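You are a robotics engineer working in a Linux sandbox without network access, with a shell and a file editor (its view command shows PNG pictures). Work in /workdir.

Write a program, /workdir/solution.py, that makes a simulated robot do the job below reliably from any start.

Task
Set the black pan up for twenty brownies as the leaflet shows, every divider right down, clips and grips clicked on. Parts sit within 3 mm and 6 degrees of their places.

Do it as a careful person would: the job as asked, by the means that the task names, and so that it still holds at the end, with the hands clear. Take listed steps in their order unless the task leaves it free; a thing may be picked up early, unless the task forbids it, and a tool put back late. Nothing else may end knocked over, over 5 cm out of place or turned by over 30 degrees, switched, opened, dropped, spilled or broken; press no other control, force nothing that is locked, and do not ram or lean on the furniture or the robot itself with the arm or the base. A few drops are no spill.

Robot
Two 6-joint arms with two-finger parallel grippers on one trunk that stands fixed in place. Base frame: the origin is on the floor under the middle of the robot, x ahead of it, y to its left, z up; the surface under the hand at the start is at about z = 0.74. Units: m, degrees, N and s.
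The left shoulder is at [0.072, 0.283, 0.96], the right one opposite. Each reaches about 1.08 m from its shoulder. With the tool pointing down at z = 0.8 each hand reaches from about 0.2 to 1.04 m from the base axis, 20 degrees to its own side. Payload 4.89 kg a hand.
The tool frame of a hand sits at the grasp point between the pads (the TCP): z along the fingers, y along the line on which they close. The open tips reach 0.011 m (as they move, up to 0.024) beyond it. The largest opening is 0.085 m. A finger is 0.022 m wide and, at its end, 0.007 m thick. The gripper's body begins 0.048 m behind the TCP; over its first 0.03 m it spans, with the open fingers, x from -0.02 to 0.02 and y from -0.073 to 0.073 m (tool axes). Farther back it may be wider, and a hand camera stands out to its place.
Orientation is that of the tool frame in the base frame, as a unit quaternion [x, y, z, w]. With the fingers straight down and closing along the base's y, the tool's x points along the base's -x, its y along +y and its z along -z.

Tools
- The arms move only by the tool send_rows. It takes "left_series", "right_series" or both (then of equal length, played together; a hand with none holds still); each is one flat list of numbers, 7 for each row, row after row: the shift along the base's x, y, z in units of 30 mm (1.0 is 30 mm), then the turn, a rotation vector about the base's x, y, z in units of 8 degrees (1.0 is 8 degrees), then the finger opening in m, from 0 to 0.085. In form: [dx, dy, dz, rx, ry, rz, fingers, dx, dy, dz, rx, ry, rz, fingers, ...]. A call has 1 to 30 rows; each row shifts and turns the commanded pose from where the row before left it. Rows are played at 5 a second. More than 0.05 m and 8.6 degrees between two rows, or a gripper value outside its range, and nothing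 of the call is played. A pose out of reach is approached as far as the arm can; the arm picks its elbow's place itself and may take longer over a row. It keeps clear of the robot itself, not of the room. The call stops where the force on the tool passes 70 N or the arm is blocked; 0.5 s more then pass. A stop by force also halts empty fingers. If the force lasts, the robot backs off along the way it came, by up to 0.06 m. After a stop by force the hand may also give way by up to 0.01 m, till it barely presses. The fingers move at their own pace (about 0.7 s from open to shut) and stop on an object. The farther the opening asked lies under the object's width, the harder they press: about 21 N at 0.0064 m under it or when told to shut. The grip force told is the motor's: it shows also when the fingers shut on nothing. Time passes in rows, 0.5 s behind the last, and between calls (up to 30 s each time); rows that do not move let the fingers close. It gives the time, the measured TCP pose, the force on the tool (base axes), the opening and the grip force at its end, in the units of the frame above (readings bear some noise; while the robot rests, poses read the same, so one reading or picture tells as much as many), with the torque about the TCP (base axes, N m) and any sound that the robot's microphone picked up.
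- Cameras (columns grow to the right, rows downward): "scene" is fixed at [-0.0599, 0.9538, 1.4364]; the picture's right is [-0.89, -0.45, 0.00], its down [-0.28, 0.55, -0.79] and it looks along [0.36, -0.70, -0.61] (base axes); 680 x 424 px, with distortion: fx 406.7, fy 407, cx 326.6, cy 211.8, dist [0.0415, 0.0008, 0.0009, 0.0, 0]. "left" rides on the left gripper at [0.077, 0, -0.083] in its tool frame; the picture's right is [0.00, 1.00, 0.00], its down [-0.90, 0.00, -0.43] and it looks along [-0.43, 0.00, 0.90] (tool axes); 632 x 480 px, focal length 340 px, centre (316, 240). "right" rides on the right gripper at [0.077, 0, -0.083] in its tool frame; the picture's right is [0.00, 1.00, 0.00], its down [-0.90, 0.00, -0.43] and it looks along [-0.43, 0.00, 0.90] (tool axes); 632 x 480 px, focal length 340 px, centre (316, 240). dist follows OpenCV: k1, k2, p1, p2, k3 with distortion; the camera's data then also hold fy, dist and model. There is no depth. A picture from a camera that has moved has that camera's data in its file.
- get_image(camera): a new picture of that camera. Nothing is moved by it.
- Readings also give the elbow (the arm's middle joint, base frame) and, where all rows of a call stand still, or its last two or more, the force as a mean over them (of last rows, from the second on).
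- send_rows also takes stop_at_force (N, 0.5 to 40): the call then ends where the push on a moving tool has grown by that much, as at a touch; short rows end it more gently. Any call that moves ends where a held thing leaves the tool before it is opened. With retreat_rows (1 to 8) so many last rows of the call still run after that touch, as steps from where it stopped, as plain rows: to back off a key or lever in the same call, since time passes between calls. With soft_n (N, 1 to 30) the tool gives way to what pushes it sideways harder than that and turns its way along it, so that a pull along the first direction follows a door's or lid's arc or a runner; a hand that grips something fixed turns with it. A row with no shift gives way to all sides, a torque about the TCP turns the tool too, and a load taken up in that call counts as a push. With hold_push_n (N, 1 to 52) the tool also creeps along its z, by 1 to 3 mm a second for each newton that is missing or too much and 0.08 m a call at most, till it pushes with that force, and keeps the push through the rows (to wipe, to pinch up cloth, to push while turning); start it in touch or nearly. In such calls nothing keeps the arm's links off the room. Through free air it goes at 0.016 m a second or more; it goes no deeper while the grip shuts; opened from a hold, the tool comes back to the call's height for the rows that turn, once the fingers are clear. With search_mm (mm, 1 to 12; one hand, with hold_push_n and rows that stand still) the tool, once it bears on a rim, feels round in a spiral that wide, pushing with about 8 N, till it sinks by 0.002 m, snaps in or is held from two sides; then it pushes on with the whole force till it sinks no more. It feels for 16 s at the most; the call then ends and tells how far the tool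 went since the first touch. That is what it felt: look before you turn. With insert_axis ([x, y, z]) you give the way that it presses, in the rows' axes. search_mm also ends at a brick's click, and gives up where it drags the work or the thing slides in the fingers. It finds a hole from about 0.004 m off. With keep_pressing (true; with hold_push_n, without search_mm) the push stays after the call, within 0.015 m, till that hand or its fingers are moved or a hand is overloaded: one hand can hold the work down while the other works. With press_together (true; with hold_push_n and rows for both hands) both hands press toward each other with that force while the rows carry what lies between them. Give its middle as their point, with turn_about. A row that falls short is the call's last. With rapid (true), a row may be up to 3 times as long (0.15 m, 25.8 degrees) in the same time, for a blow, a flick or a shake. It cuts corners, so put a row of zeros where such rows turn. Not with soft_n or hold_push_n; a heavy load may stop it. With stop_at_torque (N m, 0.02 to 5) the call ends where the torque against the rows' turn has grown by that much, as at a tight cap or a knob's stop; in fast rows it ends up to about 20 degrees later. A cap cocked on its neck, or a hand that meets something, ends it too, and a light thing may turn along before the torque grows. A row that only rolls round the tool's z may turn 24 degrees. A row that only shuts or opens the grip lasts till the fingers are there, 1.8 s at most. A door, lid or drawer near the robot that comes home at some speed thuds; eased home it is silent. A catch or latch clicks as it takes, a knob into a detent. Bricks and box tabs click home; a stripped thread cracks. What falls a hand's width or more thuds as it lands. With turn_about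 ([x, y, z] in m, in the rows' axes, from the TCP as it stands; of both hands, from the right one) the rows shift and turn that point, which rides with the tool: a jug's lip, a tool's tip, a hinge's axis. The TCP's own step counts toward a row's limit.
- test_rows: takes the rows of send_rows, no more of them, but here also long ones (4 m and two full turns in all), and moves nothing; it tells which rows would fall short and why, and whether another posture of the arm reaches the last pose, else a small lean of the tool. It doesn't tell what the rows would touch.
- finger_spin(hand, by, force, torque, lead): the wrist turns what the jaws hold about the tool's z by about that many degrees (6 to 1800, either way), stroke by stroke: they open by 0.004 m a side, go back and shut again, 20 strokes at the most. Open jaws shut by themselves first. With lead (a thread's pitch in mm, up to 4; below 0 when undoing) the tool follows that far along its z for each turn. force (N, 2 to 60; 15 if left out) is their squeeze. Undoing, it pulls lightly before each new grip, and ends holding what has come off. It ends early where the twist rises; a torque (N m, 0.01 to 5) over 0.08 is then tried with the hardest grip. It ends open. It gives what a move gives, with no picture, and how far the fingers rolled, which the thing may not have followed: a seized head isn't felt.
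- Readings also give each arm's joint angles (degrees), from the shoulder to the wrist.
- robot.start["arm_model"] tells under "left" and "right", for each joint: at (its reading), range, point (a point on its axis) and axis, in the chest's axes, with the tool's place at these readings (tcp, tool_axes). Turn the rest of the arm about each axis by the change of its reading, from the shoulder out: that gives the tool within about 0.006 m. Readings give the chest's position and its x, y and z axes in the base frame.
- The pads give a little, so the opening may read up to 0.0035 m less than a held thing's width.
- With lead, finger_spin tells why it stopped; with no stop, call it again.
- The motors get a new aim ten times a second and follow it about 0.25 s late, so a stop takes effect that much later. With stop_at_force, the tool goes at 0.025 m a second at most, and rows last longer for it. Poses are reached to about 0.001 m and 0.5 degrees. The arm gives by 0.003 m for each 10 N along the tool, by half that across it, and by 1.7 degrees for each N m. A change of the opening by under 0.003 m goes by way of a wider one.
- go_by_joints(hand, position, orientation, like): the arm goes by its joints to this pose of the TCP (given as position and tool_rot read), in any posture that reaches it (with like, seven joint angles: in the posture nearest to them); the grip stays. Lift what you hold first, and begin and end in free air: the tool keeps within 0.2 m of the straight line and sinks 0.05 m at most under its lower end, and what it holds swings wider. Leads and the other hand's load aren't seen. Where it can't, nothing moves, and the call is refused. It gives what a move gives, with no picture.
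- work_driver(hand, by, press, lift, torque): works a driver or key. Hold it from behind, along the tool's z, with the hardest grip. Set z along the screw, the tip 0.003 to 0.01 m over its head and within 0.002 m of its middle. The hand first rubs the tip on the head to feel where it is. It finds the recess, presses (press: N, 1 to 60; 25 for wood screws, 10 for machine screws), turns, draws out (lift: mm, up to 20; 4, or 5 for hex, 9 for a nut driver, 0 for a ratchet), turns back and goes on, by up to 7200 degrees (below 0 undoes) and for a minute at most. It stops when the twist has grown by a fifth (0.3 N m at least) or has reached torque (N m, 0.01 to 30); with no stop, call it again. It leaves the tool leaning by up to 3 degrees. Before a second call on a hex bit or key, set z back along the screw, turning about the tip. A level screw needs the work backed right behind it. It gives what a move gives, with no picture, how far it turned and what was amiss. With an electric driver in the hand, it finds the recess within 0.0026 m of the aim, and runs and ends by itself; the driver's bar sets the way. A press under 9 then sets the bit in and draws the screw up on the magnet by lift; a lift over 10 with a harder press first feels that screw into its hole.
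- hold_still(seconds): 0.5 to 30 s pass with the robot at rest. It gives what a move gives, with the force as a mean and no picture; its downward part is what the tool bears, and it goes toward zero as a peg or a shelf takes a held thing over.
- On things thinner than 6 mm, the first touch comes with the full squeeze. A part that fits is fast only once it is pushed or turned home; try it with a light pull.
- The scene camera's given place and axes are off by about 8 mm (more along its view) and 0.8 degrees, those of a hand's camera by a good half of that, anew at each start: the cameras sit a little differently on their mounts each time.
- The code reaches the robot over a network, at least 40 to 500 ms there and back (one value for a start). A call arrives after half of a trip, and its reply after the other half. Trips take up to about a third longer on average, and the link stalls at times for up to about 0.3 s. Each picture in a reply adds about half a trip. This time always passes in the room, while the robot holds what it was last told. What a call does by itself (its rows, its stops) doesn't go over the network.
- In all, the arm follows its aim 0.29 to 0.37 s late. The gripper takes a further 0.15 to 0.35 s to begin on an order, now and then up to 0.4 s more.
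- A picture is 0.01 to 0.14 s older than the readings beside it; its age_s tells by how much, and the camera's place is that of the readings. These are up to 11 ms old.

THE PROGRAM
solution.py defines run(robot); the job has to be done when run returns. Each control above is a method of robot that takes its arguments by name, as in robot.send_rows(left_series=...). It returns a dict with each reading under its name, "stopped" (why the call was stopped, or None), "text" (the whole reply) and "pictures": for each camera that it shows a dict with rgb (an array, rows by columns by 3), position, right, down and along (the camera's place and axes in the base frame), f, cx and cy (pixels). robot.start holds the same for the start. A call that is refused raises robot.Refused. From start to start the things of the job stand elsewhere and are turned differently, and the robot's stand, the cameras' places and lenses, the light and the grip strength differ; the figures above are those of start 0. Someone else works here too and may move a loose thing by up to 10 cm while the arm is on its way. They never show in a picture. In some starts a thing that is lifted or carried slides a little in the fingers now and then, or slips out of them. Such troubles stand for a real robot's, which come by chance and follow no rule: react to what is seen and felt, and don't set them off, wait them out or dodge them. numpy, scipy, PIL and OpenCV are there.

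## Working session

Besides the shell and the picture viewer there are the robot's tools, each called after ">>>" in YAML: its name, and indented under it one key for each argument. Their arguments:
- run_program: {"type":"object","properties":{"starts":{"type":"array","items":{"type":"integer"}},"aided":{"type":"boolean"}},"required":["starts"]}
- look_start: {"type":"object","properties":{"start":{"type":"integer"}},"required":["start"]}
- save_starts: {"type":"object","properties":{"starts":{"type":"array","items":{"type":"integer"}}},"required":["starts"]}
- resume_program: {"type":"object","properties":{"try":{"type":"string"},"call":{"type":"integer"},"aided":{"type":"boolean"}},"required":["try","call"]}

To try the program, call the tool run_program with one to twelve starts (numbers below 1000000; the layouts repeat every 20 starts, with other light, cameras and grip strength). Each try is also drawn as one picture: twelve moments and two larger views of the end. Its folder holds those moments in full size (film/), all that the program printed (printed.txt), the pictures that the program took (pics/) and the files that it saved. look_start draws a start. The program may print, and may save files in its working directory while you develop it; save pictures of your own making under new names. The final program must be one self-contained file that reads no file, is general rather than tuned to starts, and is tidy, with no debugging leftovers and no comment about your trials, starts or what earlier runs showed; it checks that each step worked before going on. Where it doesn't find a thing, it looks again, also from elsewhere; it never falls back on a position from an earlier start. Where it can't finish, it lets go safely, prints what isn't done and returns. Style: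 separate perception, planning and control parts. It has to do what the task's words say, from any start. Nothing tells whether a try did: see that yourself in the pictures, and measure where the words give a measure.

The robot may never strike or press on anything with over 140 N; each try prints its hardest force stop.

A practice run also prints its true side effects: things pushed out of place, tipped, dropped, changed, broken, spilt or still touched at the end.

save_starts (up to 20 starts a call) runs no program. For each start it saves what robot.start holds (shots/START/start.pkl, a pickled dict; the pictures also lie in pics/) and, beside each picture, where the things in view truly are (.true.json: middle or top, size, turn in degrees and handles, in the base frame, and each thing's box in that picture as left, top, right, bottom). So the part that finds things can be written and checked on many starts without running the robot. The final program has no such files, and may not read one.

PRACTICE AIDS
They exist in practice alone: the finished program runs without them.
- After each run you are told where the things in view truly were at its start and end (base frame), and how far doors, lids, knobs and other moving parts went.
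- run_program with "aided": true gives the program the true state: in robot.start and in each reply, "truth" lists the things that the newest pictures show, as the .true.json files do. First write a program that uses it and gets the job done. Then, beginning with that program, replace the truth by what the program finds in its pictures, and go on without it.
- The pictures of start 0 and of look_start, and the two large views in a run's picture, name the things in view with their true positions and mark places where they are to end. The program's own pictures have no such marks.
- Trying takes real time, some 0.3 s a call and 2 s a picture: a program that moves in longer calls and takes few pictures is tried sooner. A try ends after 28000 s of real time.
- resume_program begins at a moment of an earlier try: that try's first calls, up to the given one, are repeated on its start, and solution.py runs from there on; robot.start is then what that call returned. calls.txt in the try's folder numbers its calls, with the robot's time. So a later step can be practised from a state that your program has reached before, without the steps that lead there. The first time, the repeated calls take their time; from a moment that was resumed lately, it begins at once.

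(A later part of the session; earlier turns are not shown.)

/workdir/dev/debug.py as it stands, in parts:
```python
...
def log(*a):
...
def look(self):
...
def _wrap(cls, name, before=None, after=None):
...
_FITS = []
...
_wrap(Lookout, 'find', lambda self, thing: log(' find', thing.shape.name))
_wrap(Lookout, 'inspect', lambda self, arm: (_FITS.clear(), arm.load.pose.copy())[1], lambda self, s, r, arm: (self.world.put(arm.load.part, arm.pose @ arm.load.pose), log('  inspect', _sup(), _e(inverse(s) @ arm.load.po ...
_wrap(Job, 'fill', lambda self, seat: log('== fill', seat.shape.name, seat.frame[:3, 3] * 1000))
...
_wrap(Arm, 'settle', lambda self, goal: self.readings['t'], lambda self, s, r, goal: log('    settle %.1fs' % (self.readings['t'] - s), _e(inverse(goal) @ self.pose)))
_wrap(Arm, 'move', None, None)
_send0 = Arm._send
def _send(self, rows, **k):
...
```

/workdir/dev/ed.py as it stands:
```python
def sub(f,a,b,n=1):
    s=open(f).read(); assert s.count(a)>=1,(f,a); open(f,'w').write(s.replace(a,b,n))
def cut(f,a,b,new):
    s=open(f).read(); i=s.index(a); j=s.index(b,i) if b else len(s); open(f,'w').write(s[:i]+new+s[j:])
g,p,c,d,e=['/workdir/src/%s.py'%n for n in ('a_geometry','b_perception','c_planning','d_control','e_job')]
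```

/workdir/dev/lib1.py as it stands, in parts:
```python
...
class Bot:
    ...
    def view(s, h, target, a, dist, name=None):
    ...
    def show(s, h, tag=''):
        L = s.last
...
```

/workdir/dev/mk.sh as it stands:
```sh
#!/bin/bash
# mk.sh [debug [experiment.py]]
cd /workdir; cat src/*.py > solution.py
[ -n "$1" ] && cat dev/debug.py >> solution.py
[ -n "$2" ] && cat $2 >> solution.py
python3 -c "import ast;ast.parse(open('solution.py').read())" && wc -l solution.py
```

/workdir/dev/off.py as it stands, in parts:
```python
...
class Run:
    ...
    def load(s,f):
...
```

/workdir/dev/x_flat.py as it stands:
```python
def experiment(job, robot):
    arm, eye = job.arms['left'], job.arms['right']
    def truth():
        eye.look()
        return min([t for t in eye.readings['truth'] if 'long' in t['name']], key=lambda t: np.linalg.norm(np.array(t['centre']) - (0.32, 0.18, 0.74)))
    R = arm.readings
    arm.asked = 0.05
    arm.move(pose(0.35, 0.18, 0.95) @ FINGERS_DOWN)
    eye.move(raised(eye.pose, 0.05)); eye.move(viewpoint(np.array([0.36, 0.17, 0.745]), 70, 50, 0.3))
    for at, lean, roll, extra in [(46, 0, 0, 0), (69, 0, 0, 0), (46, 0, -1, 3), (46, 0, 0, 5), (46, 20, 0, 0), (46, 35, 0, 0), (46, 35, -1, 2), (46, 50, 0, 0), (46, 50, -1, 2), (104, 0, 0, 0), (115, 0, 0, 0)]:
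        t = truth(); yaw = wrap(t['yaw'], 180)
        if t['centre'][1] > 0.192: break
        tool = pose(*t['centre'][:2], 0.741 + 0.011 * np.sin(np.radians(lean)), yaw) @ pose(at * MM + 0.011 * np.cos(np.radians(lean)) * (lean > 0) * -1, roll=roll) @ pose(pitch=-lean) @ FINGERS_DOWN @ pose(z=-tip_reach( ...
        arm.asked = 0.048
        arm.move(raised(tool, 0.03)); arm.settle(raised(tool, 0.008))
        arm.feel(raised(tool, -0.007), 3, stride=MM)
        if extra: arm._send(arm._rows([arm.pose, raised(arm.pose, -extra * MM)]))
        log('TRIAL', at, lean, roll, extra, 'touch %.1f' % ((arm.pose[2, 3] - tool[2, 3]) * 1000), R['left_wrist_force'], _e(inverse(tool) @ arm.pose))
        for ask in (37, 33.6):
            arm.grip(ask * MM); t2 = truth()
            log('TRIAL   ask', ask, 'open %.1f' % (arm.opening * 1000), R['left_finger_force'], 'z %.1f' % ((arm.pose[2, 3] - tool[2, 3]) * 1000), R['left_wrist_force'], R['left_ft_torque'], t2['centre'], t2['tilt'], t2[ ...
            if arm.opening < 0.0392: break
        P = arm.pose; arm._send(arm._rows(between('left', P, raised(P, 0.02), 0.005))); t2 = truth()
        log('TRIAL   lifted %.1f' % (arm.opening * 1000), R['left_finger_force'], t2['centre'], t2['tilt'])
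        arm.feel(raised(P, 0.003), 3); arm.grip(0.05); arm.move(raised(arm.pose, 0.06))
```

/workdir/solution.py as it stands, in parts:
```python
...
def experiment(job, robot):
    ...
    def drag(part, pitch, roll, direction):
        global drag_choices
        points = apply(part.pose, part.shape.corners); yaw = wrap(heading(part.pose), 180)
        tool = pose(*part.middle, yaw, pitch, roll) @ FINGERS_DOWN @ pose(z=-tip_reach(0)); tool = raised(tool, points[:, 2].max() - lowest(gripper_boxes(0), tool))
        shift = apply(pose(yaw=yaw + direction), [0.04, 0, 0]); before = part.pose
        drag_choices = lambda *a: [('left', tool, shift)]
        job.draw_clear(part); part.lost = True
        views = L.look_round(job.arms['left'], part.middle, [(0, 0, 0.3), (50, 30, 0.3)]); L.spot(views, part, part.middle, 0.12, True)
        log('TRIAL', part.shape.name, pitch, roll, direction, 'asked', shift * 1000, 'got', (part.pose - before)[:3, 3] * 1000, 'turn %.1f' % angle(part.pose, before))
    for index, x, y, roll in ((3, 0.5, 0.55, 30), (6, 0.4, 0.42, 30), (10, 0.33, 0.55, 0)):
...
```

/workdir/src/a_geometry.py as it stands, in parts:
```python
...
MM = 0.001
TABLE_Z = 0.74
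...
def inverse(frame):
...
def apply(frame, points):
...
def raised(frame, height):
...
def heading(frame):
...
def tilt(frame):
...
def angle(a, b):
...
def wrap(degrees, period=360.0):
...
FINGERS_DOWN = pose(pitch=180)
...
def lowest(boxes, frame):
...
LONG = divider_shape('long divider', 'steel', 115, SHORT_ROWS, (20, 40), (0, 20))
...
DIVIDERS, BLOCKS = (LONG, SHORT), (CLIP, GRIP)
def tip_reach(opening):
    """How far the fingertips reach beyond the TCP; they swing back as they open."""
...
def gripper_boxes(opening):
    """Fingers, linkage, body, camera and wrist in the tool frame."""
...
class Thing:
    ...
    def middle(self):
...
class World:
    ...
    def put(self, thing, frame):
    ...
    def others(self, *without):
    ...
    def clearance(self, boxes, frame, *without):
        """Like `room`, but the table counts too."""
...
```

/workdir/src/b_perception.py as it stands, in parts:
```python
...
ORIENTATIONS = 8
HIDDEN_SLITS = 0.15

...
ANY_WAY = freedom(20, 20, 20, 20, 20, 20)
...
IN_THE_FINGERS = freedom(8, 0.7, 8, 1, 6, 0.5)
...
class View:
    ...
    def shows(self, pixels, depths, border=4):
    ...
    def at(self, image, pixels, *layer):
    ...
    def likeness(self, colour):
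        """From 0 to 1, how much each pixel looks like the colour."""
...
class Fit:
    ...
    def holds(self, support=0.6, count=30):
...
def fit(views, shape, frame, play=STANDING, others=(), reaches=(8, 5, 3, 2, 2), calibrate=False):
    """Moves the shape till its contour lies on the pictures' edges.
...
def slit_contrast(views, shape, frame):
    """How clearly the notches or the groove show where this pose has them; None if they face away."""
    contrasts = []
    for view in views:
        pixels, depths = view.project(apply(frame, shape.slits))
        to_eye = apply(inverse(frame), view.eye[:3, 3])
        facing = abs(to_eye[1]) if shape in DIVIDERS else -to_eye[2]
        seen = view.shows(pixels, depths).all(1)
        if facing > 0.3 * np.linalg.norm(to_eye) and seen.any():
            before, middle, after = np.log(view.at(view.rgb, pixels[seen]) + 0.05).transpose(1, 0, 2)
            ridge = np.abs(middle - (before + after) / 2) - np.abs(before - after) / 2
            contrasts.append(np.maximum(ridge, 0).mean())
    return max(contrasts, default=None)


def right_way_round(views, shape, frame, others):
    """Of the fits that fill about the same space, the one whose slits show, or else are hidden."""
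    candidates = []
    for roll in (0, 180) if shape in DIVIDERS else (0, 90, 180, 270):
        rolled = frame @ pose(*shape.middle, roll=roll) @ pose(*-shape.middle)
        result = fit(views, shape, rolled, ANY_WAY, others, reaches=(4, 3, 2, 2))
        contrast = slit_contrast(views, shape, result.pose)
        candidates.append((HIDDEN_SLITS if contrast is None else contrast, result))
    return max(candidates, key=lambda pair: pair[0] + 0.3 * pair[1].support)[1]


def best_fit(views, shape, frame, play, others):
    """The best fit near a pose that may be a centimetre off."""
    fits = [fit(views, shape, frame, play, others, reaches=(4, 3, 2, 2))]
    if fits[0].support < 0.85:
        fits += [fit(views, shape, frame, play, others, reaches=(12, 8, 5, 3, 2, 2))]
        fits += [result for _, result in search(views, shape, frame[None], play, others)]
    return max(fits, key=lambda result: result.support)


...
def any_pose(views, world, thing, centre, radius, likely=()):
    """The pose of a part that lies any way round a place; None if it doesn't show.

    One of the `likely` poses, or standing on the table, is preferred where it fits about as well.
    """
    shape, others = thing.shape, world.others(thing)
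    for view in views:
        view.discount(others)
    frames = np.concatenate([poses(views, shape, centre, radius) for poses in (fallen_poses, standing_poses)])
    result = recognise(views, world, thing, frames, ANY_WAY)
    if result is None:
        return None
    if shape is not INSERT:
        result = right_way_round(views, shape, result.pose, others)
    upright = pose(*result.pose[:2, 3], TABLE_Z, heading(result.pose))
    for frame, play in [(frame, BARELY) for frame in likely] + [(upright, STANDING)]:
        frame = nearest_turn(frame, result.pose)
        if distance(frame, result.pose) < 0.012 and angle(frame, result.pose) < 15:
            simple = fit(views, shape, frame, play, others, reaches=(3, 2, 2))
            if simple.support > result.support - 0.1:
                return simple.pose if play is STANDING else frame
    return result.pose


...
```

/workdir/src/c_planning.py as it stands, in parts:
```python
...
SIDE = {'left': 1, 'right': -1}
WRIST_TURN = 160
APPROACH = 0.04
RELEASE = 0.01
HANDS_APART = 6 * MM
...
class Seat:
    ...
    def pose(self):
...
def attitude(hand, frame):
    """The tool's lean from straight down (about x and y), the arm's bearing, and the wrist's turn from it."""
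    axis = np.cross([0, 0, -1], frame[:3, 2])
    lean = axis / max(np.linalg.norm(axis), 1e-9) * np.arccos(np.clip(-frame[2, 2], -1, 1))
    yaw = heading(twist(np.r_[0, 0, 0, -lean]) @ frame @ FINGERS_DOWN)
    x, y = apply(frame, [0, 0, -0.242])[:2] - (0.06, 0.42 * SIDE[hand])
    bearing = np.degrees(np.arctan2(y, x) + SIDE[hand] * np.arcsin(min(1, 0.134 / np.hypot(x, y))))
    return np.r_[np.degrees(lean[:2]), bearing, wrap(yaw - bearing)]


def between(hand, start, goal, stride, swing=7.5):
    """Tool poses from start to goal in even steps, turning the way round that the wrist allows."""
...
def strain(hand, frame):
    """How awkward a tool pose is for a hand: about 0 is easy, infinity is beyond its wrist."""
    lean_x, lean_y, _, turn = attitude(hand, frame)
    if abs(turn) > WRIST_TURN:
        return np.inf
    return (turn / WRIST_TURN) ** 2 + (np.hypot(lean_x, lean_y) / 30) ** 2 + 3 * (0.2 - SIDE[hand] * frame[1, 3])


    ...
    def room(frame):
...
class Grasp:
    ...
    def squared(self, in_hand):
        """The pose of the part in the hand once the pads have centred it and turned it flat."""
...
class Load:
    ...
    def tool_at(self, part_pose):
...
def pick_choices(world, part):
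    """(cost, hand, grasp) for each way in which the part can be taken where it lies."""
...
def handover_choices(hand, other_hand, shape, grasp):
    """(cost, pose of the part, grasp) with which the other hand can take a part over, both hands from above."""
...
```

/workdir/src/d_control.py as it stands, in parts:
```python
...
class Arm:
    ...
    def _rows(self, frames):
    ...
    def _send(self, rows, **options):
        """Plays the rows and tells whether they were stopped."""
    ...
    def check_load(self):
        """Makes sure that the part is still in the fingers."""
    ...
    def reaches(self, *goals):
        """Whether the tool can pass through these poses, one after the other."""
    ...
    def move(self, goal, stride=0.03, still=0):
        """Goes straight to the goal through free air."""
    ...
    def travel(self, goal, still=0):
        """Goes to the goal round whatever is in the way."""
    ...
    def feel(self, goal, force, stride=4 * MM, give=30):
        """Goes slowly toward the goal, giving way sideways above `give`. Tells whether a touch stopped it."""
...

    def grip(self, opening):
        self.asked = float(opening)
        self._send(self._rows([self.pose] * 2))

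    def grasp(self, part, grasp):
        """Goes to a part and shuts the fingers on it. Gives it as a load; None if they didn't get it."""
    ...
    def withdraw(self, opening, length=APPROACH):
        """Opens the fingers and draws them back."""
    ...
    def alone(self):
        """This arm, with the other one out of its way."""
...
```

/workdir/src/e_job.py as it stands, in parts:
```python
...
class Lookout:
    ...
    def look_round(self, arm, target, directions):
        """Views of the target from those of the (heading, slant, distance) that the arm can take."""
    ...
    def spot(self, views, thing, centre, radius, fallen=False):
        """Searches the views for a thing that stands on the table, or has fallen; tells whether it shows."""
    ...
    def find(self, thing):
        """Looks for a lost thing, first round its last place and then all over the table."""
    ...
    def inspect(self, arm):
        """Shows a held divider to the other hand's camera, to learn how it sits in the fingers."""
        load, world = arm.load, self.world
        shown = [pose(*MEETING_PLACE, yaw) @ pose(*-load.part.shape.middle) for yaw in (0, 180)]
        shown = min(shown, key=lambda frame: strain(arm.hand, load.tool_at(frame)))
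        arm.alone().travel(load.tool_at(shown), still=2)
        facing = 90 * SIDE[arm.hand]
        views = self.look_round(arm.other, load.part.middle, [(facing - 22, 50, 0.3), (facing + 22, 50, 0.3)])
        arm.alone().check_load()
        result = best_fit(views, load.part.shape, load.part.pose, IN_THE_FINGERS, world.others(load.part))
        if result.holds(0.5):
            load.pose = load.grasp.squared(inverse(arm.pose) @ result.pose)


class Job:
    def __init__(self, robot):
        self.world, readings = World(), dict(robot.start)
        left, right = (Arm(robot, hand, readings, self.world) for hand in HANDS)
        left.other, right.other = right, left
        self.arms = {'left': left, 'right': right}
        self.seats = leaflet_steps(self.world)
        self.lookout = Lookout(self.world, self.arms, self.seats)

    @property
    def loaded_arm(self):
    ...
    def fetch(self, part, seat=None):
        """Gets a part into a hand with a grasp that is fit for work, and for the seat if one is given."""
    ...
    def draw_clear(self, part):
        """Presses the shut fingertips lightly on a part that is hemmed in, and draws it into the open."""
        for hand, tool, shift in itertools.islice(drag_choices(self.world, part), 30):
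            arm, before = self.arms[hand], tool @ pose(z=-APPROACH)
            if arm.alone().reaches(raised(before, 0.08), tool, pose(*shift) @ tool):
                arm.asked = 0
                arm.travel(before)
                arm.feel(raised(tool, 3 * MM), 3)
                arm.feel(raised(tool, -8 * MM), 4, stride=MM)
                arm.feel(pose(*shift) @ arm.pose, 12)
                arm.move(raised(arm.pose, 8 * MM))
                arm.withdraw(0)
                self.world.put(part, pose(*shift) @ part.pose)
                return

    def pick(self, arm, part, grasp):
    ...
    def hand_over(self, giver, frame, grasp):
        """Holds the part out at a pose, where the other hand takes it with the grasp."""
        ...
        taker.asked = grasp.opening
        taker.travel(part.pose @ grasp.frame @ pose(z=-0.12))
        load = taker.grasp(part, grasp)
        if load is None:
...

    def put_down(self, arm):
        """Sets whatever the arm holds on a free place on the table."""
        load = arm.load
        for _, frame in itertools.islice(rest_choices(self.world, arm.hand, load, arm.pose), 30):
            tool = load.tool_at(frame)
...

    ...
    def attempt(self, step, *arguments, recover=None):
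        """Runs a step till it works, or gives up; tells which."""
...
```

```bash
cd /workdir; cat > /tmp/e.py <<'E'
exec(open('/workdir/dev/ed.py').read())
sub(c,'''WRIST_TURN = 160
''','''WRIST_TURN = 160
WRIST_IN_TOOL, WRIST_LINK, WRIST_ROOM = (0, 0, -0.242), 0.1, 0.14
''')
sub(c,"apply(frame, [0, 0, -0.242])[:2]","apply(frame, WRIST_IN_TOOL)[:2]")
sub(c,'''infinity is beyond its wrist."""
    lean_x, lean_y, _, turn = attitude(hand, frame)
    if abs(turn) > WRIST_TURN:
''','''infinity twists its wrist or brings it too low."""
    lean_x, lean_y, bearing, turn = attitude(hand, frame)
    link = np.cross(pose(yaw=bearing)[:3, 1], frame[:3, 2])
    height = apply(frame, WRIST_IN_TOOL)[2] + min(0, WRIST_LINK * link[2] / np.linalg.norm(link))
    if abs(turn) > WRIST_TURN or height < TABLE_Z + WRIST_ROOM:
''')
sub(d,'''    def grip(self, opening):''','''    def wipe(self, shift, push):
        """Shifts the fingertips while they press on what they touch."""
        frames = [self.pose] * 4 + between(self.hand, self.pose, pose(*shift) @ self.pose, 4 * MM)
        self._send(self._rows(frames), hold_push_n=push, soft_n=15)

    def grip(self, opening):''')
sub(e,"arm.feel(pose(*shift) @ arm.pose, 12)","arm.wipe(shift, 6)")
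E
python3 /tmp/e.py; cat > dev/x_drag.py <<'E'

_wrap(Arm, 'wipe', lambda self, *a: self.pose, lambda self, s, r, *a: log('    wipe', (self.pose - s)[:3, 3] * 1000, self.readings[self.hand + '_wrist_force'], self.readings['stopped']))
def experiment(job, robot):
    global drag_choices
    w, L = job.world, job.lookout
    job.attempt(L.survey); job.attempt(job.fill, job.seats[0], recover=job.recover)
    def topple(part, x, y, roll):
        arm = job.fetch(part)
        if arm.hand == 'right' and y > 0.3:
            _, frame, second = handover_choices('right', 'left', part.shape, arm.load.grasp)[0] if handover_choices('right', 'left', part.shape, arm.load.grasp) else (0, None, None)
            job.hand_over(arm, frame, second); arm = arm.other
        fr = [pose(x, y, 0, yaw, roll=r - arm.load.grasp.roll) for yaw in (0, 90, 180, 270) for r in (roll, -roll)]
        fr = [raised(f, TABLE_Z + 0.003 - min(lowest(part.shape.boxes, f), lowest(gripper_boxes(arm.load.grasp.opening), arm.load.tool_at(f)))) for f in fr]
        f = min([f for f in fr if arm.alone().reaches(arm.load.tool_at(f)) and w.room(gripper_boxes(0.05), arm.load.tool_at(f), part) > 0.02], key=lambda f: strain(arm.hand, arm.load.tool_at(f)))
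        arm.alone().travel(arm.load.tool_at(raised(f, 0.03))); arm.move(arm.load.tool_at(f), 0.01)
        o = arm.load.grasp.opening; arm.load = None; arm.withdraw(o + 0.01); part.lost = True; L.find(part)
    def drag(part, pitch, roll, direction):
        global drag_choices
        points = apply(part.pose, part.shape.corners); yaw = wrap(heading(part.pose), 180)
        tool = pose(*part.middle, yaw, pitch, roll) @ FINGERS_DOWN @ pose(z=-tip_reach(0)); tool = raised(tool, points[:, 2].max() - lowest(gripper_boxes(0), tool))
        shift = apply(pose(yaw=yaw + direction), [0.035, 0, 0]); before = part.pose
        if not np.isfinite(strain('left', tool)) or min(w.room(gripper_boxes(0), f, part) for f in (tool, pose(*shift) @ tool)) < 0.01: return log('TRIAL skipped')
        drag_choices = lambda *a: [('left', tool, shift)]
        job.draw_clear(part); part.lost = True
        views = L.look_round(job.arms['left'], part.middle, [(0, 0, 0.3), (50, 30, 0.3)]); L.spot(views, part, part.middle, 0.12, True)
        log('TRIAL', part.shape.name, pitch, roll, direction, 'asked', shift * 1000, 'got', (part.pose - before)[:3, 3] * 1000, 'turn %.1f' % angle(part.pose, before))
    for index, x, y, roll in ((3, 0.6, 0.68, 30), (10, 0.47, 0.5, 0)):
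        part = w.things[index]
        if index == 3:
            g = [c for c in pick_choices(w, part) if c[1] == 'right' and handover_choices('right', 'left', LONG, c[2])][0][2]
            _f = job.fetch; job.fetch = lambda part: (job.pick(job.arms['right'].alone(), part, g), job.arms['right'])[1]
        topple(part, x, y, roll); job.fetch = _f
        for a in ((0, 0, 90), (0, 25, 270), (25, 0, 0), (0, -50, 180), (0, 50, 90), (0, 0, 270)): drag(part, *a)
    for index, x, y in ((10, 0.47, 0.5), (11, 0.5, 0.42)):
        for k in range(3): topple(w.things[index], x, y, 50)
E
dev/mk.sh d dev/x_drag.py
```

```text
1754 solution.py
```

>>> run_program:
  starts: [3]
  aided: true

```text
start 3: the program ran to its end; ended at 674 s after 353 calls; force stops 0; side effects: dp clip1 is still touched; picture: runs/023_start3/film.png
truly, at the start (base frame, m): square-cornered baking pan middle [0.543, 0.161, 0.768], turned -89.0 degrees; lifting insert middle [0.505, 0.515, 0.78], turned 34.0 degrees; long divider middle [0.426, -0.18, 0.768], turned -71.0 degrees; long divider middle [0.457, -0.169, 0.768], turned -71.0 degrees; long divider middle [0.488, -0.159, 0.768], turned -71.0 degrees; short divider middle [0.301, -0.222, 0.768], turned -71.0 degrees; short divider middle [0.332, -0.211, 0.768], turned -71.0 degrees; short divider middle [0.363, -0.201, 0.768], turned -71.0 degrees; short divider middle [0.395, -0.19, 0.768], turned -71.0 degrees; rim clip middle [0.399, 0.113, 0.748], turned 57.0 degrees; handle grip middle [0.318, 0.319, 0.749], turned 88.0 degrees; rim clip middle [0.28, 0.165, 0.748], turned -81.0 degrees; handle grip middle [0.354, -0.008, 0.749], turned -79.0 degrees; strip holder middle [0.395, -0.19, 0.751], turned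 -71.0 degrees; leaflet middle [0.803, 0.126, 0.873], turned -90.0 degrees
truly, at the end (base frame, m): square-cornered baking pan middle [0.543, 0.161, 0.768], turned -89.0 degrees; lifting insert middle [0.544, 0.161, 0.787], turned 91.0 degrees; long divider middle [0.426, -0.18, 0.768], turned -71.0 degrees; long divider middle [0.457, -0.169, 0.768], turned -71.0 degrees; long divider middle [0.603, 0.677, 0.741], turned -173.0 degrees; short divider middle [0.301, -0.222, 0.768], turned -71.0 degrees; short divider middle [0.332, -0.211, 0.768], turned -71.0 degrees; short divider middle [0.363, -0.201, 0.768], turned -71.0 degrees; short divider middle [0.395, -0.19, 0.768], turned -71.0 degrees; rim clip middle [0.399, 0.113, 0.748], turned 57.0 degrees; handle grip middle [0.318, 0.319, 0.749], turned 88.0 degrees; rim clip middle [0.442, -0.005, 0.99], turned 44.0 degrees; handle grip middle [0.354, -0.008, 0.749], turned -79.0 degrees; strip holder middle [0.395, -0.19, 0.751], turned -71.0 degrees; leaflet middle [0.803, 0.126, 0.873], turned -90.0 degrees
Traceback (most recent call last):
  File "solution.py", line 1718, in run
    try: job.run() if 'experiment' not in globals() else experiment(job, robot)
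                                                         ~~~~~~~~~~^^^^^^^^^^^^
  File "solution.py", line 1754, in experiment
    for k in range(3): topple(w.things[index], x, y, 50)
                       ~~~~~~^^^^^^^^^^^^^^^^^^^^^^^^^^^
  File "solution.py", line 1727, in topple
    arm = job.fetch(part)
  File "solution.py", line 1414, in fetch
    self.hand_over(arm, frame, second)
    ~~~~~~~~~~~~~~^^^^^^^^^^^^^^^^^^^^
  File "solution.py", line 1674, in g
    try: r = f(self, *a, **k)
             ~^^^^^^^^^^^^^^^
  File "solution.py", line 1462, in hand_over
    raise Setback(f'the {part.shape.name} could not be handed over')
<run_path>.Setback: the rim clip could not be handed over
```

```bash
cd /workdir/runs; grep "TRIAL\|wipe\|spot\|STOP\|SETB\|Error\|pick\|held" 023_start3/log.txt | tail -n +7 | cut -c1-190
```

```text
 102.0  pick left insert [505.4 514.7 780. ] roll 0 at [117.5   0.   79. ] open 21 att [ -0.   -0.   30.2 -86. ]
 113.5   held True 0.0026 22.6 [ 0.4  0.   0.6  0.   0.1 -0. ] [0.7, -0.1, 0.4]
 156.3  pick right long divider [ 488.5 -158.4  768. ] roll 0 at [ 0. -0. 44.] open 20 att [  0.   -0.   15.9 -87.3]
 169.1   held True 0.0019 20.7 [-0.1  0.   0.2  0.   0.1  0. ] [-1.2, 0.7, 0.1]
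 189.5   held True 0.002 20.8 [0.2 0.  0.4 0.  0.2 0. ] [0.2, 0.4, -0.3]
 225.5   spot long divider True 0.97/1185 0.97/1185 err [-0.1 -0.3 -0.1] yaw -0.6 tilt 89.9/90 27s pics [19, 20, 21, 22, 23] index 3 (0.12, True) [599.9 685.7 740.9]
 264.6     wipe [-3.2 34.7 -0.2] [0.9, -3.1, 7.4] None
 272.9   spot long divider True 0.98/458 0.98/458 err [-0.6 -0.1  0.2] yaw 0.2 tilt 89.5/90 8s pics [24, 25] index 3 (0.12, True) [597.4 718.9 741.2]
 272.9 TRIAL long divider 0 0 90 asked [-3.9 34.8  0. ] got [-2.2 33.2  0.2] turn 0.9
 291.7     wipe [  4.5 -29.4  -1.1] [-1.7, 4.8, 16.1] None
 300.3   spot long divider True 0.95/459 0.95/459 err [-0.1  0.1 -1.1] yaw 0.2 tilt 89.4/90 10s pics [26, 27] index 3 (0.12, True) [601.9 689.1 739.9]
 300.3 TRIAL long divider 0 25 270 asked [  4.4 -34.7   0. ] got [  4.5 -29.8  -1.4] turn 0.3
 320.5     wipe [31.6  4.2 -0.4] [-4.5, -1.9, 14.9] None
 328.8   spot long divider True 0.96/449 0.96/449 err [-0.6 -0.5 -0.6] yaw 0.1 tilt 89.4/90 8s pics [28, 29] index 3 (0.12, True) [632.4 693.5 740.4]
 328.8 TRIAL long divider 25 0 0 asked [34.7  4.4  0. ] got [30.5  4.4  0.5] turn 0.1
 349.3     wipe [-33.1  -7.2  -0.2] [2.5, 0.8, 7.8] None
 360.1   spot long divider True 0.99/82 0.95/460 err [-0.1  0.3 -1.1] yaw -0.5 tilt 89.3/90 7s pics [30, 31] index 3 (0.12, True) [600.9 686.3 739.9]
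 360.1 TRIAL long divider 0 -50 180 asked [-34.7  -4.3   0. ] got [-31.4  -7.2  -0.5] turn 0.4
 379.4     wipe [-5. 35.  0.] [1.0, -0.8, 0.8] None
 390.2   spot long divider True 0.93/503 0.92/504 err [ 0.4  0.7 -1.7] yaw 0.1 tilt 89.6/90 7s pics [32, 33] index 3 (0.12, True) [598.4 708.7 739.3]
 390.2 TRIAL long divider 0 50 90 asked [-4.5 34.7  0. ] got [-2.7 22.4 -0.5] turn 0.5
 407.6     wipe [  5.  -34.3  -0.1] [-1.2, 2.9, 5.2] None
 415.9   spot long divider True 0.91/460 0.90/460 err [ 0.  -0.1 -0.9] yaw -0.1 tilt 89.2/90 8s pics [34, 35] index 3 (0.12, True) [603.  676.9 740.1]
 415.9 TRIAL long divider 0 0 270 asked [  4.3 -34.7   0. ] got [  4.5 -31.7   0.7] turn 0.5
 415.9  pick left rim clip [280.7 165.9 748. ] roll 0 at [ 0.  -0.  26.7] open 38 att [ -0.    0.  -25.6 -55.8]
 439.0   held True 0.0199 27.3 [-0.5  0.   1.   0.   0.5  0. ] [0.0, 0.5, 0.0]
 467.9   spot rim clip True 0.99/449 0.98/465 err [ 0.2 -0.5 -0. ] yaw -0.3 tilt 0.0/0 12s pics [38, 39, 40, 41, 42] index 10 (0.12, True) [470.2 499.5 748. ]
 492.4     wipe [ 0.6 33.9 -0.1] [0.2, -1.4, 6.1] None
 500.8   spot rim clip True 0.99/170 0.99/170 err [ 0.3  0.1 -0. ] yaw -0.2 tilt 0.0/0 8s pics [43, 44] index 10 (0.12, True) [471.3 533.1 748. ]
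 500.8 TRIAL rim clip 0 0 90 asked [ 0.2 35.   0. ] got [ 1.1 33.5 -0. ] turn 0.1
 518.4     wipe [  0.3 -30.9  -8.4] [0.7, 0.8, 0.2] None
 526.9   spot rim clip True 0.96/134 0.96/134 err [ 0.1  0.8 -0.9] yaw 0.2 tilt 96.2/90 6s pics [45, 46] index 10 (0.12, True) [472.1 511.8 749.1]
 526.9 TRIAL rim clip 0 25 270 asked [ -0.1 -35.    0. ] got [  0.7 -13.3   9.9] turn 96.2
 543.3     wipe [32.3  0.3 -0.1] [-5.5, -1.1, 14.6] None
 551.6   spot rim clip True 1.00/134 0.68/163 err [ 0.5  0.9 -1.3] yaw 0.0 tilt 95.7/90 6s pics [47, 48] index 10 (0.12, True) [504.5 512.9 748.7]
 551.6 TRIAL rim clip 25 0 0 asked [35.   0.1  0. ] got [32.5  1.  -0.5] turn 0.6
 569.5     wipe [-33.3  -2.2   0. ] [3.7, -0.2, 12.0] None
 578.7   spot rim clip True 1.00/163 0.96/135 err [ 0.   0.3 -0. ] yaw 0.4 tilt 93.2/90 5s pics [49, 50] index 10 (0.12, True) [471.  509.3 750. ]
 578.7 TRIAL rim clip 0 -50 180 asked [-35.  -0.   0.] got [-33.6  -3.5   1. ] turn 2.6
 596.7     wipe [ 0.4 34.4  0.4] [-0.9, -0.6, 0.0] None
 606.0   spot rim clip True 1.00/163 0.80/164 err [ 0.5 -0.5  0.2] yaw 0.3 tilt 92.0/90 6s pics [51, 52] index 10 (0.12, True) [471.5 534.5 750.2]
 606.0 TRIAL rim clip 0 50 90 asked [-0.2 35.   0. ] got [ 0.4 25.2  0.1] turn 1.6
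 622.0     wipe [  1.  -34.    0.1] [1.1, 1.2, 6.4] None
 630.4   spot rim clip True 0.99/134 0.97/134 err [ 0.7  0.3 -1.2] yaw -0.1 tilt 94.8/90 6s pics [53, 54] index 10 (0.12, True) [472.7 503.3 748.8]
 630.4 TRIAL rim clip 0 0 270 asked [  0.8 -35.    0. ] got [  1.2 -31.3  -1.1] turn 3.1
 630.4  pick left rim clip [472.7 503.3 748.8] roll 90 at [-23.5 -18.8   8. ] open 34 att [  4.5  14.5  22.8 -21.2]
 650.6   held True 0.016 26.9 [ 1.   0.  -0.4 -0.   0.1  0. ] [-0.1, -0.7, 0.7]
 669.7   held False 0.038 0.0 None [0.4, -0.1, 0.8]
 674.0 SETBACK in hand_over the rim clip could not be handed over
```

```bash
cd /workdir/runs; tail -22 023_start3/log.txt | head -14| cut -c1-200; ls 023_start3/film
```

```text
 669.7     feel 5 True [  0.1   0.1 -11.9   0.3  -0.   -0.2] [0.4, -0.1, 0.8] [-0.05, 0.02, 0.0]
 669.7   held False 0.038 0.0 None [0.4, -0.1, 0.8]
 674.0 SETBACK in hand_over the rim clip could not be handed over
 674.0 Traceback (most recent call last):
  File "solution.py", line 1718, in run
    try: job.run() if 'experiment' not in globals() else experiment(job, robot)
                                                         ~~~~~~~~~~^^^^^^^^^^^^
  File "solution.py", line 1754, in experiment
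    for k in range(3): topple(w.things[index], x, y, 50)
                       ~~~~~~^^^^^^^^^^^^^^^^^^^^^^^^^^^
  File "solution.py", line 1727, in topple
    arm = job.fetch(part)
  File "solution.py", line 1414, in fetch
    self.hand_over(arm, frame, second)
00_0s.png
01_29s.png
02_86s.png
03_108s.png
04_138s.png
05_178s.png
06_222s.png
07_297s.png
08_376s.png
09_449s.png
10_564s.png
11_674s.png
```

View /workdir/runs/023_start3/film.png

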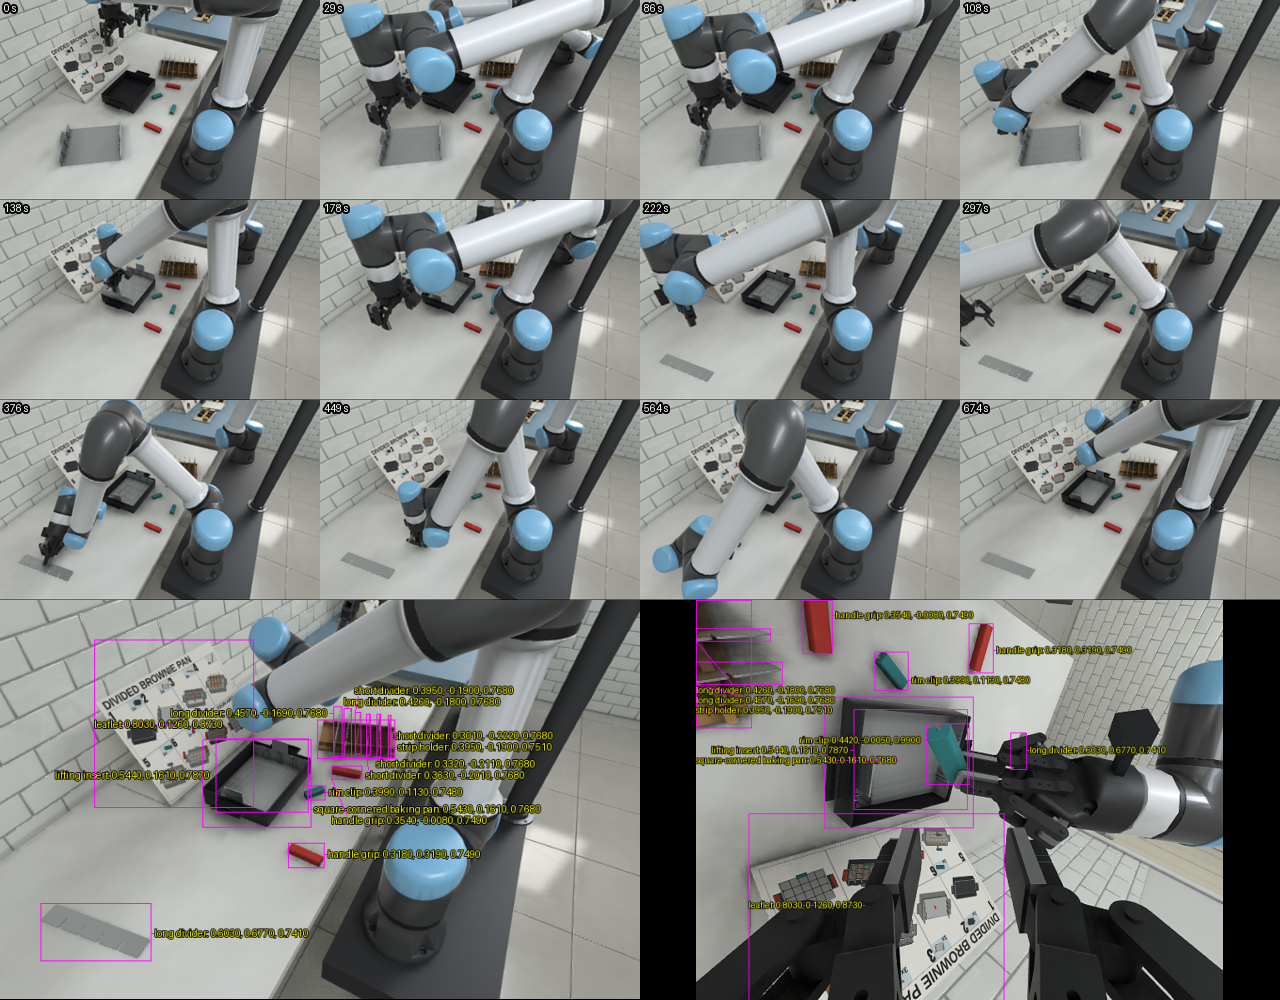

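```bash
cd /workdir; cat > /tmp/e.py <<'E'
exec(open('/workdir/dev/ed.py').read())
cut(e,'''        arm.alone().check_load()
        result = best_fit(views, load.part''','''

class Job:''','''        arm.alone()
        self.correct_load(views, arm)

    def correct_load(self, views, arm):
        """Learns from the other hand's views how a part sits in the fingers."""
        arm.check_load()
        load = arm.load
        play = IN_THE_FINGERS[[0, 2, 1, 3, 5, 4]] if load.grasp.roll % 180 else IN_THE_FINGERS
        result = best_fit(views, load.part.shape, load.part.pose, play, self.world.others(load.part))
        if result.holds(0.5):
            load.pose = load.grasp.squared(inverse(arm.pose) @ result.pose)
            self.world.put(load.part, arm.pose @ load.pose)
''')
sub(e,'load, world = arm.load, self.world\n        shown','load = arm.load\n        shown')
sub(e,'''        taker.travel(part.pose @ grasp.frame @ pose(z=-0.12))
''','''        taker.travel(part.pose @ grasp.frame @ pose(z=-0.12), still=2)
        if part.shape in BLOCKS:
            self.lookout.correct_load([taker.look()], giver)
''')
sub(e,'arm.wipe(shift, 6)','arm.wipe(shift, 5)')
sub('/workdir/dev/debug.py',"_wrap(Lookout, 'inspect', lambda self, arm: (_FITS.clear(), arm.load.pose.copy())[1], lambda self, s, r, arm:","_wrap(Lookout, 'correct_load', lambda self, v, arm: (_FITS.clear(), arm.load.pose.copy())[1], lambda self, s, r, v, arm:")
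sub('/workdir/dev/debug.py',"_wrap(Arm, 'move', None, None)","_wrap(Arm, 'move', None, None)\n_wrap(Arm, 'wipe', lambda self, *a: self.pose, lambda self, s, r, *a: log('  wipe', (self.pose - s)[:3, 3] * 1000, self.readings[self.hand + '_wrist_force'], self.readings['stopped']))")
E
python3 /tmp/e.py; cat > dev/x_flip.py <<'E'

def experiment(job, robot):
    w, L = job.world, job.lookout
    job.attempt(L.survey); job.attempt(job.fill, job.seats[0], recover=job.recover)
    def topple(part, x, y, sign):
        _, hand, g = [c for c in pick_choices(w, part) if job.arms[c[1]].alone().reaches(part.pose @ c[2].frame)][0]
        arm = job.arms[hand].alone(); job.pick(arm, part, g)
        fr = [pose(x, y, 0, yaw, roll=sign * 55 - g.roll) for yaw in range(0, 360, 30)]
        fr = [raised(f, TABLE_Z + 0.003 - min(lowest(part.shape.boxes, f), lowest(gripper_boxes(g.opening), arm.load.tool_at(f)))) for f in fr]
        fr = sorted([f for f in fr if np.isfinite(strain(hand, arm.load.tool_at(f))) and w.room(gripper_boxes(0.05), arm.load.tool_at(f), part) > 0.02], key=lambda f: strain(hand, arm.load.tool_at(f)))
        f = next(f for f in fr if arm.reaches(arm.load.tool_at(f)))
        arm.travel(arm.load.tool_at(raised(f, 0.03))); arm.move(arm.load.tool_at(f), 0.01)
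        arm.load = None; arm.withdraw(g.opening); part.lost = True; L.find(part)
    blocks = sorted([t for t in w.things if t.shape in BLOCKS], key=lambda t: -t.middle[1])
    for part, (x, y), n in zip(blocks, ((0.62, 0.62), (0.55, 0.5)), (2, 2)):
        for k in range(n): topple(part, x, y, 1)
    for seat in job.seats[8:]: job.attempt(job.fill, seat, recover=job.recover)
E
dev/mk.sh d dev/x_flip.py
```

```text
1747 solution.py
```

>>> run_program:
  starts: [3,6]
  aided: true

```text
start 3: the program ran to its end; ended at 647 s after 1332 calls; force stops 0; side effects: none; picture: runs/024_start3/film.png
truly, at the start (base frame, m): square-cornered baking pan middle [0.543, 0.161, 0.768], turned -89.0 degrees; lifting insert middle [0.505, 0.515, 0.78], turned 34.0 degrees; long divider middle [0.426, -0.18, 0.768], turned -71.0 degrees; long divider middle [0.457, -0.169, 0.768], turned -71.0 degrees; long divider middle [0.488, -0.159, 0.768], turned -71.0 degrees; short divider middle [0.301, -0.222, 0.768], turned -71.0 degrees; short divider middle [0.332, -0.211, 0.768], turned -71.0 degrees; short divider middle [0.363, -0.201, 0.768], turned -71.0 degrees; short divider middle [0.395, -0.19, 0.768], turned -71.0 degrees; rim clip middle [0.399, 0.113, 0.748], turned 57.0 degrees; handle grip middle [0.318, 0.319, 0.749], turned 88.0 degrees; rim clip middle [0.28, 0.165, 0.748], turned -81.0 degrees; handle grip middle [0.354, -0.008, 0.749], turned -79.0 degrees; strip holder middle [0.395, -0.19, 0.751], turned -71.0 degrees; leaflet middle [0.803, 0.126, 0.873], turned -90.0 degrees
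truly, at the end (base frame, m): square-cornered baking pan middle [0.543, 0.161, 0.768], turned -89.0 degrees; lifting insert middle [0.543, 0.161, 0.787], turned 91.0 degrees; long divider middle [0.426, -0.18, 0.768], turned -71.0 degrees; long divider middle [0.457, -0.169, 0.768], turned -71.0 degrees; long divider middle [0.488, -0.159, 0.768], turned -71.0 degrees; short divider middle [0.301, -0.222, 0.768], turned -71.0 degrees; short divider middle [0.332, -0.211, 0.768], turned -71.0 degrees; short divider middle [0.363, -0.201, 0.768], turned -71.0 degrees; short divider middle [0.395, -0.19, 0.768], turned -71.0 degrees; rim clip middle [0.447, 0.16, 0.799], turned 90.0 degrees; handle grip middle [0.541, 0.314, 0.797], turned 91.0 degrees; rim clip middle [0.639, 0.163, 0.799], turned 91.0 degrees; handle grip middle [0.545, 0.009, 0.797], turned -89.0 degrees; leaflet middle [0.803, 0.126, 0.873], turned -90.0 degrees; strip holder middle [0.395, -0.19, 0.751], turned -71.0 degrees

start 6: the program ran to its end; ended at 345 s after 743 calls; force stops 0; side effects: none; picture: runs/024_start6/film.png
truly, at the start (base frame, m): square-cornered baking pan middle [0.551, 0.18, 0.768], turned -87.0 degrees; lifting insert middle [0.511, 0.532, 0.78], turned 73.0 degrees; long divider middle [0.589, -0.156, 0.768], turned -85.0 degrees; long divider middle [0.622, -0.153, 0.768], turned -85.0 degrees; long divider middle [0.654, -0.15, 0.768], turned -85.0 degrees; short divider middle [0.457, -0.168, 0.768], turned -85.0 degrees; short divider middle [0.49, -0.165, 0.768], turned -85.0 degrees; short divider middle [0.523, -0.162, 0.768], turned -85.0 degrees; short divider middle [0.556, -0.159, 0.768], turned -85.0 degrees; rim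 clip middle [0.359, 0.198, 0.748], turned -157.0 degrees; handle grip middle [0.343, 0.299, 0.749], turned -7.0 degrees; rim clip middle [0.396, 0.026, 0.748], turned 89.0 degrees; handle grip middle [0.32, -0.024, 0.749], turned 7.0 degrees; leaflet middle [0.792, 0.21, 0.873], turned -96.0 degrees; strip holder middle [0.556, -0.159, 0.751], turned -85.0 degrees
truly, at the end (base frame, m): square-cornered baking pan middle [0.551, 0.18, 0.768], turned -87.0 degrees; lifting insert middle [0.551, 0.179, 0.787], turned 93.0 degrees; long divider middle [0.589, -0.156, 0.768], turned -85.0 degrees; long divider middle [0.622, -0.153, 0.768], turned -85.0 degrees; long divider middle [0.654, -0.15, 0.768], turned -85.0 degrees; short divider middle [0.457, -0.168, 0.768], turned -85.0 degrees; short divider middle [0.49, -0.165, 0.768], turned -85.0 degrees; short divider middle [0.523, -0.162, 0.768], turned -85.0 degrees; short divider middle [0.556, -0.159, 0.768], turned -85.0 degrees; rim clip middle [0.359, 0.198, 0.748], turned -157.0 degrees; handle grip middle [0.595, 0.694, 0.749], turned -84.0 degrees; handle grip middle [0.32, -0.024, 0.749], turned 7.0 degrees; leaflet middle [0.792, 0.21, 0.873], turned -96.0 degrees

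    try: job.run() if 'experiment' not in globals() else experiment(job, robot)
                                                         ~~~~~~~~~~^^^^^^^^^^^^
  File "solution.py", line 1746, in experiment
    for k in range(n): topple(part, x, y, 1)
                       ~~~~~~^^^^^^^^^^^^^^^
  File "solution.py", line 1737, in topple
    arm = job.arms[hand].alone(); job.pick(arm, part, g)
                                  ~~~~~~~~^^^^^^^^^^^^^^
  File "solution.py", line 1684, in g
    try: r = f(self, *a, **k)
             ~^^^^^^^^^^^^^^^
  File "solution.py", line 1451, in pick
    lookout.lose(part)
    ~~~~~~~~~~~~^^^^^^
  File "solution.py", line 1684, in g
    try: r = f(self, *a, **k)
             ~^^^^^^^^^^^^^^^
  File "solution.py", line 1260, in lose
    raise Setback(f'the {thing.shape.name} is not where it was')
<run_path>.Setback: the handle grip is not where it was
```

```bash
cd /workdir/runs; for s in 3 6; do echo "## $s"; grep "TRIAL\|wipe\|spot\|STOP\|SETB\|Error\|pick\|held F\|inspect\|click\|down at\|hand_over\|== " 024_start$s/log.txt | tail -n +9 | sed 's/index.*True)//' | cut -c1-170; done
```

```text
## 3
 171.6  pick left handle grip [318.4 319.3 749. ] roll 0 at [-0.   0.  26.5] open 40 att [-0.   0.   7.6 -9.2]
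 230.4   spot handle grip True 0.99/596 0.99/596 err [0.9 0.2 0. ] yaw 0.1 tilt 0.0/0 17s pics [19, 20, 21, 22, 23]  [618.9 621.2 749. ]
 254.1  pick left handle grip [618.9 621.2 749. ] roll 0 at [-0.   0.  26.5] open 40 att [ 0.   0.  32.8 -2.7]
 314.1   spot handle grip True 0.99/679 0.99/679 err [-0.2  0.1 -0. ] yaw -0.3 tilt 0.0/0 21s pics [26, 27, 28, 29, 30, 31]  [619.8 618.1 749. ]
 342.4  pick left rim clip [280.7 165.6 748. ] roll 0 at [ 0.  -0.  26.7] open 38 att [ -0.    0.  -25.6 -55.8]
 406.7   spot rim clip True 0.99/432 0.99/432 err [ 0.3 -0.1  0. ] yaw 0.3 tilt 0.0/0 10s pics [34, 35, 36, 37, 38]  [549.3 501.9 748. ]
 422.6  pick left rim clip [549.3 501.9 748. ] roll 0 at [ 0.  -0.  26.7] open 38 att [ 0.  -0.  25.2  3.2]
 480.9   spot rim clip True 0.99/525 0.99/526 err [0.1 0.2 0. ] yaw -0.0 tilt 0.0/0 12s pics [41, 42, 43, 44, 45, 46]  [551.1 500.2 748. ]
 480.9 == fill rim clip [ 0.  96.2 51. ]
 480.9  pick left rim clip [399.8 112.8 748. ] roll 0 at [-6.1  0.  28.7] open 38 att [ 12.6  -8.2 -33.9 -89.3]
 527.6   click_on True [-0.2  0.1  0.1  0.2 -0.1 -0.2] snap
 534.2 == fill rim clip [  0.  -96.2  51. ]
 534.2  pick left rim clip [551.1 500.2 748. ] roll 0 at [ 0.  -0.  26.7] open 38 att [ 0.   0.  24.9  6.1]
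 561.4   click_on True [ 0.  -0.2  2.3 -0.  -0.2 -0.1] snap
 568.0 == fill handle grip [152.4   0.   48. ]
 568.0  pick left handle grip [619.8 618.1 749. ] roll 0 at [-0.   0.  26.5] open 40 att [ 0.   0.  32.5 -1.8]
 597.2   click_on True [-0.3  0.2  0.1  0.   0.  -0. ] snap
 604.7 == fill handle grip [-152.4    0.    48. ]
 611.1  pick right handle grip [354.8  -8.1 749. ] roll 0 at [ 0.  -0.  26.5] open 40 att [ -0.   -0.   39.1 -28.1]
 639.7   click_on True [-0.2  0.3  0.1 -0.1  0.2 -0.2] snap
## 6
 156.3  pick left handle grip [343.2 299.9 749. ] roll 0 at [-0.   0.  26.5] open 40 att [ 0.  -0.   2.9 80.4]
 255.9   spot handle grip True 1.00/582 1.00/540 err [0.5 0.1 0. ] yaw -0.1 tilt 0.0/0 13s pics [19, 20, 21, 22, 23]  [619.5 628.1 749. ]
 280.5  pick left handle grip [619.5 628.1 749. ] roll 0 at [-0.   0.  26.5] open 40 att [ -0.   -0.   33.4 -33.5]
 341.9   held False 0.0 31.3 None [-0.9, 0.7, 1.1]
 341.9 SETBACK in lose the handle grip is not where it was
    arm = job.arms[hand].alone(); job.pick(arm, part, g)
  File "solution.py", line 1451, in pick
```

```bash
cd /workdir; cat > /tmp/e.py <<'E'
exec(open('/workdir/dev/ed.py').read())
sub(p,"""        seen = view.shows(pixels, depths).all(1)
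        if facing""","""        seen = view.shows(pixels, depths).all(1) & view.at(view.likeness(shape.colour), pixels[:, ::2]).all(1)
        if facing""")
sub(p,"return max(contrasts, default=None)","return np.mean(contrasts) if contrasts else None")
cut(p,'def right_way_round(','def best_fit(','''def right_way_round(views, world, thing, frame):
    """Of the fits that fill about the same space, the one that rests best and has its slits where they show."""
    shape, candidates = thing.shape, []
    for roll in (0, 180) if shape in DIVIDERS else (0, 90, 180, 270):
        rolled = frame @ pose(*shape.middle, roll=roll) @ pose(*-shape.middle)
        result = fit(views, shape, rolled, ANY_WAY, world.others(thing), reaches=(4, 3, 2, 2))
        contrast = slit_contrast(views, shape, result.pose)
        unrest = abs(world.clearance(shape.boxes, result.pose, thing)) / 0.025 if shape in BLOCKS else 0
        candidates.append(((HIDDEN_SLITS if contrast is None else contrast) + 0.5 * result.support - unrest, result))
    return max(candidates, key=lambda pair: pair[0])[1]


''')
sub(p,"right_way_round(views, shape, result.pose, others)","right_way_round(views, world, thing, result.pose)")
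sub(p,"HIDDEN_SLITS = 0.15","HIDDEN_SLITS = 0.08")
E
python3 /tmp/e.py; cat > dev/x_flip.py <<'E'

def experiment(job, robot):
    w, L = job.world, job.lookout
    job.attempt(L.survey); job.attempt(job.fill, job.seats[0], recover=job.recover)
    def topple(part, x, y, sign):
        _, hand, g = next(c for c in pick_choices(w, part) if job.arms[c[1]].alone().reaches(part.pose @ c[2].frame))
        arm = job.arms[hand].alone(); job.pick(arm, part, g)
        fr = [pose(x, y, TABLE_Z + 0.065, yaw, roll=sign * 80 - g.roll) for yaw in range(0, 360, 30)]
        fr = sorted([f for f in fr if np.isfinite(strain(hand, arm.load.tool_at(f))) and w.clearance(gripper_boxes(0.05), arm.load.tool_at(f), part) > 0.01], key=lambda f: strain(hand, arm.load.tool_at(f)))
        f = next(f for f in fr if arm.reaches(arm.load.tool_at(f)))
        arm.travel(arm.load.tool_at(raised(f, 0.08))); arm.move(arm.load.tool_at(f), 0.01)
        arm.load = None; arm.grip(g.opening); arm.move(pose(z=0.1) @ arm.pose @ pose(z=-0.03)); part.lost = True; L.find(part)
    blocks = sorted([t for t in w.things if t.shape in BLOCKS], key=lambda t: -t.middle[1])
    for part, (x, y) in zip(blocks, ((0.62, 0.66), (0.55, 0.5))):
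        for k in range(3):
            if tilt(part.pose) < 135: job.attempt(topple, part, x, y, 1, recover=job.recover)
    for seat in job.seats[8:]: job.attempt(job.fill, seat, recover=job.recover)
E
sed -i 's/TABLE_Z + 0.065/TABLE_Z + 0.1/' dev/x_flip.py; dev/mk.sh d dev/x_flip.py
```

```text
1748 solution.py
```

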